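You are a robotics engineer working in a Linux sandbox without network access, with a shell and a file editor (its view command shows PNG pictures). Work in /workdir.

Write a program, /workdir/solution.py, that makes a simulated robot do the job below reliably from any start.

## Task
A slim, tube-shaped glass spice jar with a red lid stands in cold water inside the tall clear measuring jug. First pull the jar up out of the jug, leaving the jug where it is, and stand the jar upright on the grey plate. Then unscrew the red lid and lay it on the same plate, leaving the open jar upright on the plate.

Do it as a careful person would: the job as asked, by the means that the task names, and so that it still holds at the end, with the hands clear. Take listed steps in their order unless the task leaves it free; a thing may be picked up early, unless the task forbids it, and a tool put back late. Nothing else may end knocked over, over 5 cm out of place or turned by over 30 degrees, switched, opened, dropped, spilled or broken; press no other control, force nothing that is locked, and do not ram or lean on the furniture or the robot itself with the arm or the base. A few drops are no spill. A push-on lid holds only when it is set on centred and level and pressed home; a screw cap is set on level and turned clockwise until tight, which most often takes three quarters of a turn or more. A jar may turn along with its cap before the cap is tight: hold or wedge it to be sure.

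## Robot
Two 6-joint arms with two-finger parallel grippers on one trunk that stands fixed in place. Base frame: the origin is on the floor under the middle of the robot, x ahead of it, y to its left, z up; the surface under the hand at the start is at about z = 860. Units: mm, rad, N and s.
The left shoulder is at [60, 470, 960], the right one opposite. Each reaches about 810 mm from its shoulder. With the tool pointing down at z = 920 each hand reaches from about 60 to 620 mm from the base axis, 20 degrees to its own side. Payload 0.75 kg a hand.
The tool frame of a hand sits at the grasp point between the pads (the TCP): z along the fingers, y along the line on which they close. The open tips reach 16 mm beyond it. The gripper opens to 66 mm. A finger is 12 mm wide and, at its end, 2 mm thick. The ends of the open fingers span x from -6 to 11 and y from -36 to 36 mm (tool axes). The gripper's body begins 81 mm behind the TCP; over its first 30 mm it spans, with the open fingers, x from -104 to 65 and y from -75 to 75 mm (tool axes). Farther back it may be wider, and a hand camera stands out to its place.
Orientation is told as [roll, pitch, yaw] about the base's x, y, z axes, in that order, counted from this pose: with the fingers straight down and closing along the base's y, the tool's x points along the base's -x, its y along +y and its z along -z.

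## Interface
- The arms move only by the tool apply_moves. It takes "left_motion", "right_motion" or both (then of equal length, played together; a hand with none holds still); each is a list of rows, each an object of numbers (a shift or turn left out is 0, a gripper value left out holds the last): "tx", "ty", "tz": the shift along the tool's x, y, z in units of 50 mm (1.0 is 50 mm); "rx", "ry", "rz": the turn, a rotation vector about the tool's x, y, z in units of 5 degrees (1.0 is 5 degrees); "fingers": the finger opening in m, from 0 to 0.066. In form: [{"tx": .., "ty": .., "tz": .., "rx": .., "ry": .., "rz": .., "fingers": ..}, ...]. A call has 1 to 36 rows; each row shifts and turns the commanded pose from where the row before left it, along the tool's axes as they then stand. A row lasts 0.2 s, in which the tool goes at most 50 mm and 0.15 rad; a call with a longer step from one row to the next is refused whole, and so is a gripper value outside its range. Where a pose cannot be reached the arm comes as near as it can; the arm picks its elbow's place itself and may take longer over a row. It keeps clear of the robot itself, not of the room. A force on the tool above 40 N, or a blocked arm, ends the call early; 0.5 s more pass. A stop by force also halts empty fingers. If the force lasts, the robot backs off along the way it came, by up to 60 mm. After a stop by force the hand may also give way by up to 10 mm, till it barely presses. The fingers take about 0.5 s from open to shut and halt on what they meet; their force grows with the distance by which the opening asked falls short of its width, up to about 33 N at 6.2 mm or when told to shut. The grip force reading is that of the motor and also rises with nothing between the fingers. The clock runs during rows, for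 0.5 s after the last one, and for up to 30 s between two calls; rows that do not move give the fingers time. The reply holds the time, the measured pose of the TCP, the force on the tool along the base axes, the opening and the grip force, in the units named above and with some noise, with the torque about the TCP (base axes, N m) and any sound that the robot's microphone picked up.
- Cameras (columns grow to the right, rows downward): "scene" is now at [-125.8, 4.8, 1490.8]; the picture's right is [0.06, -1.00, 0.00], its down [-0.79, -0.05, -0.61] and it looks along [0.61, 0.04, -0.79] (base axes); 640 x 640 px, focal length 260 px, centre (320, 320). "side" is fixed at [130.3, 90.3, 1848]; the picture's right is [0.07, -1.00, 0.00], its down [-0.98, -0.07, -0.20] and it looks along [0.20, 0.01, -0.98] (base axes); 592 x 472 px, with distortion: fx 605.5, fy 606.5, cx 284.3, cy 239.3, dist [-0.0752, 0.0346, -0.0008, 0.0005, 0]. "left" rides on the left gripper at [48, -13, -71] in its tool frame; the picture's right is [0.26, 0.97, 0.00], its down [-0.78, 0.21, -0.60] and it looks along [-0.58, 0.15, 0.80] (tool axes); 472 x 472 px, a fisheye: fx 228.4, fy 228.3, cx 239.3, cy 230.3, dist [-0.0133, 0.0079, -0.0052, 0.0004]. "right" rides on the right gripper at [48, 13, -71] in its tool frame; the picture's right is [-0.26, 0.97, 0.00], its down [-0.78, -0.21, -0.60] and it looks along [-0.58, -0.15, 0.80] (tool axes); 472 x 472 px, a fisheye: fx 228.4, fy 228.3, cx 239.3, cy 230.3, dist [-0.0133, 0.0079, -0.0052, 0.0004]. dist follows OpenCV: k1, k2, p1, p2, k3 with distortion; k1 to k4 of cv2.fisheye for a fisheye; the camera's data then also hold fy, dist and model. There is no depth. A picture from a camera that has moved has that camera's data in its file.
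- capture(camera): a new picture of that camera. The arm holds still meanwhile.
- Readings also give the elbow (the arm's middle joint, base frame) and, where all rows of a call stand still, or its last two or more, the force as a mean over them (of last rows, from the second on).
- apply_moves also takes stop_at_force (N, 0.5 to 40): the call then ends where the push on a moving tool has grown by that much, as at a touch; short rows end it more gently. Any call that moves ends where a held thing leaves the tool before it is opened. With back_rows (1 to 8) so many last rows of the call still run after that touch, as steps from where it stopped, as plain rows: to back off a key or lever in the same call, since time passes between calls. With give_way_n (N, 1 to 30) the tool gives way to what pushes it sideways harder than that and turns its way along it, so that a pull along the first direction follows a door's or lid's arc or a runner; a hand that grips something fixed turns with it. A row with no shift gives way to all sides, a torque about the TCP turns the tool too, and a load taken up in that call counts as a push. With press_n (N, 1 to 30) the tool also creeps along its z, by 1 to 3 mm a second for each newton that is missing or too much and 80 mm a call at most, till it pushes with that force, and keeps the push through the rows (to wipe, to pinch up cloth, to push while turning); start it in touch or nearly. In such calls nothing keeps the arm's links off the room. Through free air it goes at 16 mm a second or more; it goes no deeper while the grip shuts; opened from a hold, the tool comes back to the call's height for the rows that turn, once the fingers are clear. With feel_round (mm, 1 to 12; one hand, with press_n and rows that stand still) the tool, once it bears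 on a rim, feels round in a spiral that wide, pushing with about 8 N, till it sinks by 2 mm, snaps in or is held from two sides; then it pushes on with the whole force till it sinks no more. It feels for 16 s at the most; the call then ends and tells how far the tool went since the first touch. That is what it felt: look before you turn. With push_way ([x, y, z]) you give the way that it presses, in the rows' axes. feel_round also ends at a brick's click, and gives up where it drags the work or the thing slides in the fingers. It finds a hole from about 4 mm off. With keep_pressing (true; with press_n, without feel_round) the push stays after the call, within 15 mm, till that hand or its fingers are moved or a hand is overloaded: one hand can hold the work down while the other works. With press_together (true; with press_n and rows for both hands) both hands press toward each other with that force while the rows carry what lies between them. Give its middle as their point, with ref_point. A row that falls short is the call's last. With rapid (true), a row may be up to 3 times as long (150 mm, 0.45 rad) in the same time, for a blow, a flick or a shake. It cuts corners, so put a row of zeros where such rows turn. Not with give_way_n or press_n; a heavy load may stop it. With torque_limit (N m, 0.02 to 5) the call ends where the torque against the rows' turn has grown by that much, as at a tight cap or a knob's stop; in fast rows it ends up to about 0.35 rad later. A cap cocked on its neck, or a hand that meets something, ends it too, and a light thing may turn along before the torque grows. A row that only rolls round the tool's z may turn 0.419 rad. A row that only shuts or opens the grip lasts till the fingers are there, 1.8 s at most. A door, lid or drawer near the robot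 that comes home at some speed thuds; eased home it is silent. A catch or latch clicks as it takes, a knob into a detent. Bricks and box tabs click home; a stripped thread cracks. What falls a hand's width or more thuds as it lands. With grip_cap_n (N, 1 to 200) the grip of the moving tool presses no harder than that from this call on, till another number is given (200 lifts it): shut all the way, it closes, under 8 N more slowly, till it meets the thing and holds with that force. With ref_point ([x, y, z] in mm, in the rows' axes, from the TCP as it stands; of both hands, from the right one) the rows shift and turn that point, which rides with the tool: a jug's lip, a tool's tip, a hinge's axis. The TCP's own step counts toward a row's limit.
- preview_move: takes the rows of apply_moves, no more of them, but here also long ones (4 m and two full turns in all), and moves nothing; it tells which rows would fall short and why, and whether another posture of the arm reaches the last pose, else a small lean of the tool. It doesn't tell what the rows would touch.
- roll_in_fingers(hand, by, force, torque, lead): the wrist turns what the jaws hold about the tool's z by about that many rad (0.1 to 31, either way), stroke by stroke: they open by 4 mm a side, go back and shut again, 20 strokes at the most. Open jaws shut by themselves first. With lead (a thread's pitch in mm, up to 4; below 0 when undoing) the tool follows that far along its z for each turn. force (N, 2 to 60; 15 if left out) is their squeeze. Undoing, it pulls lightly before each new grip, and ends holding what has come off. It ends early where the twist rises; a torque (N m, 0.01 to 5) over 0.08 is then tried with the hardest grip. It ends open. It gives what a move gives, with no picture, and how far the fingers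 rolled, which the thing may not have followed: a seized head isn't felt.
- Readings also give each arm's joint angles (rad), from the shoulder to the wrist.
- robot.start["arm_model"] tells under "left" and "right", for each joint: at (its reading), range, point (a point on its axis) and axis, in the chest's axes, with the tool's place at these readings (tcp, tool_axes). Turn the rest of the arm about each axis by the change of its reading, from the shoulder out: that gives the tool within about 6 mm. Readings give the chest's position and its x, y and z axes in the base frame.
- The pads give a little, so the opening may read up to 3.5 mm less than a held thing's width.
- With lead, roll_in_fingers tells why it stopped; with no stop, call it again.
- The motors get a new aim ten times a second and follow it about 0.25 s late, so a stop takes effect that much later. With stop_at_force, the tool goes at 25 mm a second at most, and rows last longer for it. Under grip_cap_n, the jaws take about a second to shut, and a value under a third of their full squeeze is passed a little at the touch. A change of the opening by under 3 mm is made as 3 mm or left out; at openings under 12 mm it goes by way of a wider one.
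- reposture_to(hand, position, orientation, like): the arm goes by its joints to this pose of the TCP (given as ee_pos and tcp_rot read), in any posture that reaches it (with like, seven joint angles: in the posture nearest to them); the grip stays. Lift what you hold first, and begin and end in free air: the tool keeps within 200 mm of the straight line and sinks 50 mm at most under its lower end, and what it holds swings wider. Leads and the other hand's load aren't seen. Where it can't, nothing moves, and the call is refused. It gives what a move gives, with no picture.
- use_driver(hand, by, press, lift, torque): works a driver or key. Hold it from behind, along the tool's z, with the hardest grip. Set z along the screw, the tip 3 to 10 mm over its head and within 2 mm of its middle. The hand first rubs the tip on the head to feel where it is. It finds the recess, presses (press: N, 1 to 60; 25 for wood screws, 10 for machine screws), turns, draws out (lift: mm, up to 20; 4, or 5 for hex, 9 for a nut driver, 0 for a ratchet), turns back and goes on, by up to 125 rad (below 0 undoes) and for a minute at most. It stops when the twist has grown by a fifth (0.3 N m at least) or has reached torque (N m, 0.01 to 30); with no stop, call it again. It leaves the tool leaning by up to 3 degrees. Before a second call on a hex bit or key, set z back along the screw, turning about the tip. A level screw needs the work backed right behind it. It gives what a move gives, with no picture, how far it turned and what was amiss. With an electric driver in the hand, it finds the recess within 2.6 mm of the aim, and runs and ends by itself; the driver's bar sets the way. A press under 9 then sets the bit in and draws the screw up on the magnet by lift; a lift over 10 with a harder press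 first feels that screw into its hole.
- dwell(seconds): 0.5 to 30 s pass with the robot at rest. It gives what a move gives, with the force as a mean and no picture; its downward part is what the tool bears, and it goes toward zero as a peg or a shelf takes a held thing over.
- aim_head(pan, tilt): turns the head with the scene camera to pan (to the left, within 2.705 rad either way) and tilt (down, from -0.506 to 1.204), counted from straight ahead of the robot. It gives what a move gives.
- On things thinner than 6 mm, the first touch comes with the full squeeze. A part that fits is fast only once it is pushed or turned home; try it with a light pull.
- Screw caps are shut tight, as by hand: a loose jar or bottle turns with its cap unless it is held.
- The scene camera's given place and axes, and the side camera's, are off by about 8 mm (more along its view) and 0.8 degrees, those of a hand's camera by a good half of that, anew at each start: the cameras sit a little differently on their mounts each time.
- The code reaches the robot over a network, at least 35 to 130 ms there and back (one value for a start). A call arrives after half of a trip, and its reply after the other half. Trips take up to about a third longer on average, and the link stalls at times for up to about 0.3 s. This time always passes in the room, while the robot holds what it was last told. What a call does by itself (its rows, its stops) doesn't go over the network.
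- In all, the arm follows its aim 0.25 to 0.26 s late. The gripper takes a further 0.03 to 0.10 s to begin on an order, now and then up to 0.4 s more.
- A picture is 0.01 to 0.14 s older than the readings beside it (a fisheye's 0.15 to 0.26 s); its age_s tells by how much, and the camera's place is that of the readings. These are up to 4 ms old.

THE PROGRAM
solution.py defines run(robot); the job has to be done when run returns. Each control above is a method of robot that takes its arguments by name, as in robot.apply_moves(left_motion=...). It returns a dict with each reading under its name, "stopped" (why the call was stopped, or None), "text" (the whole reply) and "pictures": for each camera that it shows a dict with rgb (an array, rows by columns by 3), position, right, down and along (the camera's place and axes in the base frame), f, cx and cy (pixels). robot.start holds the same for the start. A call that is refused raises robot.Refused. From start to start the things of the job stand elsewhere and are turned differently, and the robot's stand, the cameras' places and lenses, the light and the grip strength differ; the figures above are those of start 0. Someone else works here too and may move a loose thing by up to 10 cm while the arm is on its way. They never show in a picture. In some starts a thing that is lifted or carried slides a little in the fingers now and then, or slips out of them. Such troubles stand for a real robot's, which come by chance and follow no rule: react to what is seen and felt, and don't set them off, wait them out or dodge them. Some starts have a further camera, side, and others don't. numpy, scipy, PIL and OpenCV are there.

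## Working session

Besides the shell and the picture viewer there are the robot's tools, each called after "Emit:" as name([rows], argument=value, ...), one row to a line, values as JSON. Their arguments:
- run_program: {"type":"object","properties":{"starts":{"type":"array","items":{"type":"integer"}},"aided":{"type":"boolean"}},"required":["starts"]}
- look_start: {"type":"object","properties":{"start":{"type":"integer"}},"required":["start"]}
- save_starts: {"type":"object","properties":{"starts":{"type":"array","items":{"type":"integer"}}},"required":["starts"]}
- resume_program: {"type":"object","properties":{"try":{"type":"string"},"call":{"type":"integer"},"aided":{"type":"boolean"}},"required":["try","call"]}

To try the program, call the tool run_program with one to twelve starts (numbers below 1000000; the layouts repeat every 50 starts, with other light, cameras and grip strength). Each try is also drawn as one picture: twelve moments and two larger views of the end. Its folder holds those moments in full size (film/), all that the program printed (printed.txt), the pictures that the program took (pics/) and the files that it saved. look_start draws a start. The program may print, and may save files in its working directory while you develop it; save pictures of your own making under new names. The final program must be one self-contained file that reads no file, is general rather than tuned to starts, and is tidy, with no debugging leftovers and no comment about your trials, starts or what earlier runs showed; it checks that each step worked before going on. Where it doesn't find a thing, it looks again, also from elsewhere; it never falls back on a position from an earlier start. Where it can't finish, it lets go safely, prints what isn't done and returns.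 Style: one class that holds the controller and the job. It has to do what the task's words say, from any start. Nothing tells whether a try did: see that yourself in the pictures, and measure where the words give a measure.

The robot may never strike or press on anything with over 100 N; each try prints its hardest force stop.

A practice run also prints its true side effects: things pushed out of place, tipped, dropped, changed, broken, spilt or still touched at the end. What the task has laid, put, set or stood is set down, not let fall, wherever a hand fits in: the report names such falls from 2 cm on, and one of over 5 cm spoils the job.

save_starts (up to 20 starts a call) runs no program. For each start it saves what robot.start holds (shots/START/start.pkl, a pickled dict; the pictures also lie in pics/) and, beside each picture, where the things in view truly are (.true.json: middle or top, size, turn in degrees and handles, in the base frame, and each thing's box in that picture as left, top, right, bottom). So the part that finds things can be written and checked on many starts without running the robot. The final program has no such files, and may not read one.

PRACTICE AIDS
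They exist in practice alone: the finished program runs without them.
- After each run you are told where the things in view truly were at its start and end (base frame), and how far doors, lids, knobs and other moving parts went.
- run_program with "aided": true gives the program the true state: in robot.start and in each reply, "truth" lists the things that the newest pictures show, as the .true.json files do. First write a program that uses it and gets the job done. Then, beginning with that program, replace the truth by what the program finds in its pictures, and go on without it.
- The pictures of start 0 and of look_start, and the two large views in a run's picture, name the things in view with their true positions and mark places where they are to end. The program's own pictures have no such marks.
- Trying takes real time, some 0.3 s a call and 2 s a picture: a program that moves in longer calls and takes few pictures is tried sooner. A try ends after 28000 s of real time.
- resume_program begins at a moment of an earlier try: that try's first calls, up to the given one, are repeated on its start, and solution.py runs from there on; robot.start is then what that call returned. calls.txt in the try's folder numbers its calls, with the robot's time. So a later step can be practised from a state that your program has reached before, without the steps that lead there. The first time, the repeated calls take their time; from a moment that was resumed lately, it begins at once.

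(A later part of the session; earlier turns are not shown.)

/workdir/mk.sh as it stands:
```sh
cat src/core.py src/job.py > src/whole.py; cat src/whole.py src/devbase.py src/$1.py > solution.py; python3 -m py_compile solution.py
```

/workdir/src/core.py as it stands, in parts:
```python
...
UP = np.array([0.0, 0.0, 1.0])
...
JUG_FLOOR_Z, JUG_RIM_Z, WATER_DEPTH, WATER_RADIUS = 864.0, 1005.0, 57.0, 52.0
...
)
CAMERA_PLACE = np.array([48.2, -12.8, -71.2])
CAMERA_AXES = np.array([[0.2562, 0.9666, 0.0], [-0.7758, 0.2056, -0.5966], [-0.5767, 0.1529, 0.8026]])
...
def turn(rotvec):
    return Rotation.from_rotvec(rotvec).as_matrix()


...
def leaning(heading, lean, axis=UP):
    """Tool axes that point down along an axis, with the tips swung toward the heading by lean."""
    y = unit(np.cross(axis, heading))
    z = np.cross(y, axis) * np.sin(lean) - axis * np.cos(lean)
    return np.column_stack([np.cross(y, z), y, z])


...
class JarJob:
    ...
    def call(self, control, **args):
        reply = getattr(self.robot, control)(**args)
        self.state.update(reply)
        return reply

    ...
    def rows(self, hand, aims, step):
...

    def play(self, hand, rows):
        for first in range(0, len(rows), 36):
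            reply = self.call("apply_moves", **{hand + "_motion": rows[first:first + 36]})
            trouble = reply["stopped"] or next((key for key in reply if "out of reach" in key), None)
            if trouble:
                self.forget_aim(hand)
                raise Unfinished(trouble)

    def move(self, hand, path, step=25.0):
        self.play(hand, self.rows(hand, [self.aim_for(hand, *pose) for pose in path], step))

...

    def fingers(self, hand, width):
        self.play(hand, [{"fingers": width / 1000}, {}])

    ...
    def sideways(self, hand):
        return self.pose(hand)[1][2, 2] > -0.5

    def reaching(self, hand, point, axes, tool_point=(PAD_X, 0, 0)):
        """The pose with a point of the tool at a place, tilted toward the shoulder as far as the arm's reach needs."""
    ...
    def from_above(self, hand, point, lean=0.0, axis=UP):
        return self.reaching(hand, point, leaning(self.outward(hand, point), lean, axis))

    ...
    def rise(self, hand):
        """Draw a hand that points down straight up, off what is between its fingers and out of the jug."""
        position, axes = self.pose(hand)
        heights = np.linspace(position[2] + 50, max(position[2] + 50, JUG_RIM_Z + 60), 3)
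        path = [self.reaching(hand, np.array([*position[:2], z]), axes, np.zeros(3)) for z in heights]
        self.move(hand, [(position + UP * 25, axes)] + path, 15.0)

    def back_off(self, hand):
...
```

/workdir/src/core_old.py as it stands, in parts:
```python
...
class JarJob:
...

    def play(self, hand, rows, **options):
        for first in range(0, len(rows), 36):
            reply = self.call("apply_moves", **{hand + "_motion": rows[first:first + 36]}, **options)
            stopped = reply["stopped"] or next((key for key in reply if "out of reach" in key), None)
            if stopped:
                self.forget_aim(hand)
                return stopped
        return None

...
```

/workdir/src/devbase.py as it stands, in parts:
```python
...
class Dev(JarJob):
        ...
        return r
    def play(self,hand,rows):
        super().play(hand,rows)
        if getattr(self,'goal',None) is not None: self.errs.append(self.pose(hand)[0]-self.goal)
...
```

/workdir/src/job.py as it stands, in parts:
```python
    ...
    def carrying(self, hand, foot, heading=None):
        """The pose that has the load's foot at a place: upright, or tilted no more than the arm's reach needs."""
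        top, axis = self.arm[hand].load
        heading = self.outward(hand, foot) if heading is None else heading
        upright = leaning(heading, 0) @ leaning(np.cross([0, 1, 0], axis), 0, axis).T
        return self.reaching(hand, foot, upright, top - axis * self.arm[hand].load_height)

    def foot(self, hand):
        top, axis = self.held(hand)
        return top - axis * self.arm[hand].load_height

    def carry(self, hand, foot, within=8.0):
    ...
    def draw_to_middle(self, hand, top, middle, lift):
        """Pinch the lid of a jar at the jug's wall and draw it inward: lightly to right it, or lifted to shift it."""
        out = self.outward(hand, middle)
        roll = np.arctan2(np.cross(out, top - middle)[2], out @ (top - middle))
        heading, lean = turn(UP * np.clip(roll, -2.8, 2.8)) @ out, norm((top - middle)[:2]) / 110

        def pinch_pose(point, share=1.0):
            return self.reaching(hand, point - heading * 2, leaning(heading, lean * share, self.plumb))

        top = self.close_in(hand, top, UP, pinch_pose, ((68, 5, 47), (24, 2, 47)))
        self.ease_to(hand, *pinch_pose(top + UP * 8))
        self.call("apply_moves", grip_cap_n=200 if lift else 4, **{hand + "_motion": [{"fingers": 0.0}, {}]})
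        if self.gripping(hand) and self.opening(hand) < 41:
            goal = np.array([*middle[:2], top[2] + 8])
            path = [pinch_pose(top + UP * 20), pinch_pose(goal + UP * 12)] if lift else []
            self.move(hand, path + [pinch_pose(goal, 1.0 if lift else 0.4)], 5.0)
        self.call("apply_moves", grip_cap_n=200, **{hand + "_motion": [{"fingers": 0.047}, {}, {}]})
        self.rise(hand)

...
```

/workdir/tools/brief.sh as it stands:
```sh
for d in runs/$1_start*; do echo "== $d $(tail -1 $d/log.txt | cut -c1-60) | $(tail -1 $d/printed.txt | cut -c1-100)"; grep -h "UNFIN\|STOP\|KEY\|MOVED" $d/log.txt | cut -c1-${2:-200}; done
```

```bash
cd /workdir; python3 - <<'E'
c=open('src/core.py').read(); j=open('src/job.py').read()
def rep(s,a,b):
    assert s.count(a)==1,(s.count(a),a); return s.replace(a,b)
c=rep(c,'''        heights = np.linspace(position[2] + 50, max(position[2] + 50, JUG_RIM_Z + 60), 3)
        path = [self.reaching(hand, np.array([*position[:2], z]), axes, np.zeros(3)) for z in heights]
        self.move(hand, [(position + UP * 25, axes)] + path, 15.0)
''','''        places = position + np.outer((0.15, 0.4, 0.7, 1), UP * max(65, JUG_RIM_Z + 60 - position[2]))
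        path = [self.reaching(hand, place, axes, np.zeros(3)) for place in places]
        self.move(hand, path + [self.from_above(hand, places[-1])], 15.0)
''')
c=rep(c,'''    def play(self, hand, rows):
        for first in range(0, len(rows), 36):
            reply = self.call("apply_moves", **{hand + "_motion": rows[first:first + 36]})''','''    def play(self, hand, rows, **options):
        for first in range(0, len(rows), 36):
            reply = self.call("apply_moves", **{hand + "_motion": rows[first:first + 36]}, **options)''')
c=rep(c,'''    def fingers(self, hand, width):
        self.play(hand, [{"fingers": width / 1000}, {}])''','''    def fingers(self, hand, width, force=200):
        self.play(hand, [{"fingers": width / 1000}, {}], grip_cap_n=force)''')
c=rep(c,"CAMERA_PLACE = np.array([48.2, -12.8, -71.2])","CAMERA_PLACE, CAMERA_CORNER = np.array([48.2, -12.8, -71.2]), np.array([65.0, 0.0, -66.0])")
j=rep(j,'''        self.call("apply_moves", grip_cap_n=200 if lift else 4, **{hand + "_motion": [{"fingers": 0.0}, {}]})
''','''        self.fingers(hand, 0, force=200 if lift else 4)
''')
j=rep(j,'''        self.call("apply_moves", grip_cap_n=200, **{hand + "_motion": [{"fingers": 0.047}, {}, {}]})
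''','''        self.fingers(hand, 47)
''')
j=rep(j,'''        upright = leaning(heading, 0) @ leaning(np.cross([0, 1, 0], axis), 0, axis).T
        return self.reaching(hand, foot, upright, top - axis * self.arm[hand].load_height)
''','''        upright = leaning(heading, 0) @ leaning(np.cross([0, 1, 0], axis), 0, axis).T
        tool_point = top - axis * self.arm[hand].load_height
        clearance = (upright @ (CAMERA_CORNER - tool_point))[2]
        if self.sideways(hand) and clearance < 12:
            upright = turn(np.cross(UP, heading) * min((12 - clearance) / 80, 0.1)) @ upright
        return self.reaching(hand, foot, upright, tool_point)
''')
j=rep(j,'''"""The pose that has the load's foot at a place: upright, or tilted no more than the arm's reach needs."""''','''"""The pose that has the load's foot at a place, as upright as the arm's reach and the camera's housing allow."""''')
open('src/core.py','w').write(c); open('src/job.py','w').write(j)
d=open('src/devbase.py').read()
d=rep(d,"    def play(self,hand,rows):\n        super().play(hand,rows)","    def play(self,hand,rows,**k):\n        super().play(hand,rows,**k)")
open('src/devbase.py','w').write(d)
E
sh mk.sh full
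```

```text
(no output)
```

Emit:
run_program(starts=[566,101,258,412], aided=true)

```text
start 566: the program ran to its end; ended at 318 s after 200 calls; force stops 0; side effects: none; picture: runs/018_start566/film.png
truly, at the start (base frame, mm): saffron jar middle [390.0, 134.0, 914.0], turned -90.0 degrees; side plate middle [373.0, -119.0, 870.0], turned 8.0 degrees; lid middle [390.0, 134.0, 958.0], turned -90.0 degrees; measuring jug middle [405.0, 134.0, 932.0], turned 0.0 degrees; dish of chopped pistachios middle [600.0, 300.0, 875.0], turned -90.0 degrees; pestle middle [580.0, 434.0, 879.0], turned -82.0 degrees; utensil drawer middle [463.0, 160.0, 742.0], slid to 0.0 (shut 0.0, open 340.0); pinch bowl middle [663.0, 89.0, 881.0], turned -90.0 degrees; ramekin of semolina middle [720.0, 310.0, 883.0], turned -90.0 degrees
truly, at the end (base frame, mm): saffron jar middle [389.0, -103.0, 916.0], turned -158.0 degrees; side plate middle [373.0, -119.0, 870.0], turned 8.0 degrees; measuring jug middle [405.0, 134.0, 932.0], turned 0.0 degrees; lid middle [351.0, -144.0, 875.0], turned 19.0 degrees; pestle middle [580.0, 434.0, 879.0], turned -82.0 degrees; dish of chopped pistachios middle [600.0, 300.0, 875.0], turned -90.0 degrees
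truly, parts that move: utensil drawer slides from 0 (shut) to 340 (open) mm: 0 at the start, 0 to 0 on the way, 0 at the end; linen drawer slides from 0 (shut) to 340 (open) mm: 0 at the start, 0 to 0 on the way, 0 at the end
Trouble in stand_jar: stopped in row 8 (left hand): the held thing left the tool; the commanded pose is now the measured one
Done: the open jar and its lid are on the plate.

start 101: the program ran to its end; ended at 282 s after 173 calls; force stops 0; side effects: none; picture: runs/018_start101/film.png
truly, at the start (base frame, mm): saffron jar middle [440.0, 190.0, 914.0], turned -90.0 degrees; side plate middle [394.0, -65.0, 870.0], turned 68.0 degrees; lid middle [440.0, 190.0, 958.0], turned -90.0 degrees; measuring jug middle [455.0, 190.0, 932.0], turned 0.0 degrees; dish of chopped pistachios middle [650.0, 250.0, 875.0], turned -90.0 degrees; pestle middle [630.0, 490.0, 879.0], turned -82.0 degrees; utensil drawer middle [513.0, 110.0, 742.0], slid to 0.0 (shut 0.0, open 340.0)
truly, at the end (base frame, mm): saffron jar middle [409.0, -42.0, 916.0], turned 172.0 degrees; side plate middle [394.0, -65.0, 870.0], turned 68.0 degrees; measuring jug middle [455.0, 190.0, 932.0], turned 0.0 degrees; lid middle [377.0, -92.0, 875.0], turned 4.0 degrees
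truly, parts that move: utensil drawer slides from 0 (shut) to 340 (open) mm: 0 at the start, 0 to 0 on the way, 0 at the end
Done: the open jar and its lid are on the plate.

start 258: the program ran to its end; ended at 302 s after 192 calls; force stops 0; side effects: none; picture: runs/018_start258/film.png
truly, at the start (base frame, mm): saffron jar middle [440.0, 59.0, 914.0], turned -90.0 degrees; side plate middle [387.0, -175.0, 870.0], turned -114.0 degrees; lid middle [440.0, 59.0, 958.0], turned -90.0 degrees; measuring jug middle [455.0, 59.0, 932.0], turned 0.0 degrees; utensil drawer middle [513.0, 60.0, 742.0], slid to 0.0 (shut 0.0, open 340.0)
truly, at the end (base frame, mm): saffron jar middle [405.0, -159.0, 916.0], turned 178.0 degrees; side plate middle [387.0, -175.0, 870.0], turned -114.0 degrees; lid middle [365.0, -199.0, 875.0], turned 8.0 degrees; measuring jug middle [455.0, 59.0, 932.0], turned 0.0 degrees; pestle middle [630.0, 359.0, 879.0], turned -82.0 degrees
truly, parts that move: utensil drawer slides from 0 (shut) to 340 (open) mm: 0 at the start, 0 to 0 on the way, 0 at the end
Done: the open jar and its lid are on the plate.

start 412: the program ran to its end; ended at 342 s after 213 calls; force stops 0; side effects: none; picture: runs/018_start412/film.png
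truly, at the start (base frame, mm): saffron jar middle [432.0, 100.0, 914.0], turned -90.0 degrees; side plate middle [476.0, -135.0, 870.0], turned 145.0 degrees; lid middle [432.0, 100.0, 958.0], turned -90.0 degrees; measuring jug middle [447.0, 100.0, 932.0], turned 0.0 degrees; pestle middle [622.0, 400.0, 879.0], turned -82.0 degrees; utensil drawer middle [563.0, 60.0, 742.0], slid to 0.0 (shut 0.0, open 340.0); dish of chopped pistachios middle [700.0, 200.0, 875.0], turned -90.0 degrees
truly, at the end (base frame, mm): saffron jar middle [500.0, -118.0, 916.0], turned 173.0 degrees; side plate middle [476.0, -135.0, 870.0], turned 145.0 degrees; lid middle [451.0, -156.0, 875.0], turned 10.0 degrees; measuring jug middle [447.0, 100.0, 932.0], turned 0.0 degrees; pestle middle [622.0, 400.0, 879.0], turned -82.0 degrees
truly, parts that move: utensil drawer slides from 0 (shut) to 340 (open) mm: 0 at the start, 0 to 0 on the way, 0 at the end
Trouble in stand_jar: stopped in row 6 (left hand): the held thing left the tool; the commanded pose is now the measured one
Done: the open jar and its lid are on the plate.
```

```bash
cd /workdir; sh tools/brief.sh 018 130; for s in 566 412; do sed -n '/water/,/MARK unscrew/p' runs/018_start$s/log.txt | grep "water\|grip\|ease\|STOP\|rise\|before\|look.*left" | cut -c1-200 | head -32; echo; done; grep -h "ease" runs/018_start{101,258}/log.txt | cut -c1-150
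```

```text
== runs/018_start101 == MARK end call 173 t 282.1 | Done: the open jar and its lid are on the plate.
== runs/018_start258 == MARK end call 192 t 302.2 | Done: the open jar and its lid are on the plate.
== runs/018_start412 == MARK end call 213 t 342.4 | Done: the open jar and its lid are on the plate.
   STOP 31 stopped in row 6 (left hand): the held thing left the tool; the commanded pose is now the measured one
UNFINISHED stand_jar Unfinished('stopped in row 6 (left hand): the held thing left the tool; the commanded pose is now the measure
== runs/018_start566 == MARK end call 200 t 317.8 | Done: the open jar and its lid are on the plate.
   STOP 26 stopped in row 8 (left hand): the held thing left the tool; the commanded pose is now the measured one
UNFINISHED stand_jar Unfinished('stopped in row 8 (left hand): the held thing left the tool; the commanded pose is now the measure
     water [ -3.   -1.5 -57. ]
  look #4 left lid [390 134 958] t0 y-90 | jar [390 134 914] t0 y-90
  look #5 left lid [390 134 958] t0 y-90 | jar [390 134 914] t0 y-90
  look #6 left lid [390 134 958] t0 y-90 | jar [390 134 914] t0 y-90
   ease l [392.  133.5 970.6] [-0.4 -0.4 -2. ] [-0.8 -0.3 -2.6] [-1.8  0.9 -2.8] lead [-1.  -0.1 -1.2]
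   grip left 33.9 [390.3 134.7 967.9] z [  0.2  -4.9 -57.1] F [-2.6, 2.0, 0.1] T [-0.06, 0.09, -0.03] op 37.8 33.1 lid [390 133 959] t1 y-90 | jar [390 134 914] t1 y-90
   STOP 26 stopped in row 8 (left hand): the held thing left the tool; the commanded pose is now the measured one
   rise left 39.5 [ 392.2  137.  1056. ] z [ -0.3  -4.2 -57.1] F [-3.8, 3.3, -3.0] T [-0.06, -0.04, -0.01] op 53.0 0.0 lid [393 138 958] t0 y-88 | jar [393 138 914] t0 y-88
  look #9 left lid [393 138 958] t0 y-88 | jar [393 138 914] t0 y-88
  look #10 left lid [393 138 958] t0 y-88 | jar [393 138 914] t0 y-88
     water [ -6.   -4.5 -57. ]
  look #11 left lid [393 138 958] t0 y-88 | jar [393 138 914] t0 y-88
  look #12 left lid [393 138 958] t0 y-88 | jar [393 138 914] t0 y-88
  look #13 left lid [393 138 958] t0 y-88 | jar [393 138 914] t0 y-88
   ease l [395.1 137.2 971. ] [-1.   0.5 -1.8] [-1.2  0.6 -2.3] [-1.6  1.  -1.5] lead [ 0.3 -0.5 -3.7]
   grip left 69.0 [393.4 137.9 970. ] z [  0.2  -4.9 -57.1] F [-13.7, 12.5, 0.5] T [-0.25, -0.25, 0.0] op 37.8 32.9 lid [393 137 959] t0 y-88 | jar [393 137 914] t0 y-88
  look #14 left lid [ 394  150 1128] t6 y-87 | jar [ 397  147 1084] t6 y-87
  look #16 left lid [ 202   54 1048] t3 y-147 | jar [ 205   54 1003] t3 y-147
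   ease r [ 194.7   59.4 1000.4] [-0.5 -0.7 -2.6] [0.  1.4 0.2] lead [1.8 3.4 9.2]
   grip right 100.0 [ 195.2   60.8 1000.5] z [ 14.8  53.1 -15.7] F [-1.1, -8.8, -0.1] T [0.41, -0.16, -0.12] op 40.6 33.0 lid [ 201   54 1045] t3 y-148 | jar [ 203   55 1001] t3 y-147
   before left 100.0 [ 199.7   56.4 1056.6] z [ -1.7  -3.7 -57.2] F [-0.6, 2.8, 1.4] T [-0.18, 0.05, 0.09] op 37.8 33.0 lid [ 201   54 1045] t3 y-148 | jar [ 203   55 1001] t3 y-147
   rise left 101.2 [ 200.6   56.5 1056.5] z [ -1.5  -3.6 -57.2] F [-0.7, 5.9, -1.5] T [-0.3, 0.0, -0.06] op 65.9 0.0 lid [ 201   54 1045] t3 y-146 | jar [ 203   55 1000] t3 y-146
   before right 128.2 [ 359.7 -101.4  922.8] z [ 34.8  42.8 -15.5] F [3.5, 3.0, 0.0] T [0.31, -0.41, 0.18] op 39.0 27.9 lid [ 364 -118  961] t2 y-163 | jar [ 362 -117  917] t2 y-163

     water [ -3.   0. -57.]
  look #4 left lid [432 100 958] t0 y-90 | jar [432 100 914] t0 y-90
  look #5 left lid [432 100 958] t0 y-90 | jar [432 100 914] t0 y-90
  look #6 left lid [432 100 958] t0 y-90 | jar [432 100 914] t0 y-90
  look #7 left lid [432 100 958] t0 y-90 | jar [432 100 914] t0 y-90
   ease l [433.1  92.6 972.6] [-0.6  0.9 -5.5] [-1.   0.5 -3.6] [-0.5 -0.3  3.5] lead [-0.1 -0.9  2.2]
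   grip left 46.3 [432.4  91.6 976.6] z [  0.4  -3.4 -57.2] F [-3.3, 3.3, 3.5] T [0.15, 0.42, -0.02] op 38.2 32.7 lid [431  99 959] t0 y-90 | jar [431  99 914] t0 y-90
   STOP 31 stopped in row 6 (left hand): the held thing left the tool; the commanded pose is now the measured one
   rise left 51.0 [ 429.2   95.1 1022.5] z [  1.8  -4.8 -57.1] F [3.7, -4.7, 3.2] T [0.12, 0.21, -0.01] op 53.0 0.1 lid [429  99 958] t0 y-93 | jar [429  99 914] t0 y-93
  look #10 left lid [429  99 958] t0 y-93 | jar [429  99 914] t0 y-93
  look #11 left lid [429  99 958] t0 y-93 | jar [429  99 914] t0 y-93
     water [  1.5   3.  -57. ]
  look #12 left lid [429  99 958] t0 y-93 | jar [429  99 914] t0 y-93
  look #13 left lid [429  99 958] t0 y-93 | jar [429  99 914] t0 y-93
  look #14 left lid [429  99 958] t0 y-93 | jar [429  99 914] t0 y-93
  look #15 left lid [429  99 958] t0 y-93 | jar [429  99 914] t0 y-93
   ease l [430.1  91.1 972.2] [-0.8 -0.3  0.1] lead [-1.7 -0.5 -7.2]
   grip left 87.6 [429.3  90.6 971.8] z [  0.8  -4.1 -57.1] F [-5.6, 4.8, 2.9] T [0.07, -0.11, 0.03] op 38.2 32.6 lid [428  98 959] t0 y-93 | jar [428  98 914] t0 y-93
  look #16 left lid [ 416  116 1121] t17 y-95 | jar [ 426  107 1078] t17 y-95
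  look #18 left lid [ 205   63 1044] t2 y-153 | jar [205  62 999] t2 y-153
   ease r [204.9  63.8 994. ] [ 0.6 -1.5 -0.2] lead [2.8 2.2 7.4]
   grip right 120.5 [205.6  62.7 993.4] z [ 14.7  50.8 -22. ] F [-2.5, -9.9, 0.4] T [0.34, -0.06, 0.26] op 41.0 33.0 lid [ 206   65 1042] t2 y-153 | jar [206  63 998] t2 y-153
   before left 120.5 [ 200.8   55.5 1057. ] z [ -1.8  -4.6 -57.1] F [-0.2, 5.4, 0.4] T [0.0, 0.05, -0.15] op 37.8 32.7 lid [ 206   65 1042] t2 y-153 | jar [206  63 998] t2 y-153
   rise left 121.6 [ 200.3   55.3 1057. ] z [ -1.9  -4.6 -57.1] F [0.2, 0.9, 2.1] T [0.23, 0.01, 0.0] op 65.9 0.0 lid [ 206   65 1042] t2 y-153 | jar [206  63 998] t2 y-153
   before right 149.3 [ 477.2 -124.8  916.8] z [ 42.1  34.8 -17.3] F [5.8, 6.0, 0.4] T [0.32, -0.34, -0.02] op 41.0 33.2 lid [ 474 -134  962] t6 y172 | jar [ 477 -131  917] t6 y172

   ease l [441.7 185.6 971.7] [-1.2 -0.2 -2.6] [-1.3 -0.1 -2.9] [-1.6  0.1 -0.4] lead [ 0.7  1.  -1.3]
   ease r [ 199.7   67.2 1013.9] [ 1.7 -1.  -1. ] [ 0.7  0.2 -0.4] lead [0.2 3.3 8.1]
   ease r [401.4 -61.3 941.7] [-0.5 -2.   0.8] [-0.8 -2.2 -3.8] [ 1.1  0.2 -0.9] lead [1.7 2.7 6.6]
   ease l [207.9 -58.2 996.5] [ 0.  -0.3 -2.6] [ 0.  -1.4 -3.3] [ 0.1 -1.4 -4.4] lead [-0.4 -1.2 11.5]
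   ease l [447.7  57.6 967.1] [-0.6 -0.5  1.2] lead [ 0.3 -0.2 -5.4]
   ease r [ 197.4   49.3 1008.3] [ 1.5 -1.6 -0.4] [ 2.1 -0.  -0.4] [-0.5  1.  -0. ] lead [-1.7  4.1  8.1]
   ease r [ 399.5 -169.4  939.7] [-0.3 -1.6  0.3] lead [-0.8 -0.3  0.8]
   ease l [172.6 -64.9 977.2] [-2.6 -0.3 -0.7] [ 0.3 -0.9 -0.4] lead [ 1.6 -2.9  6.1]
```

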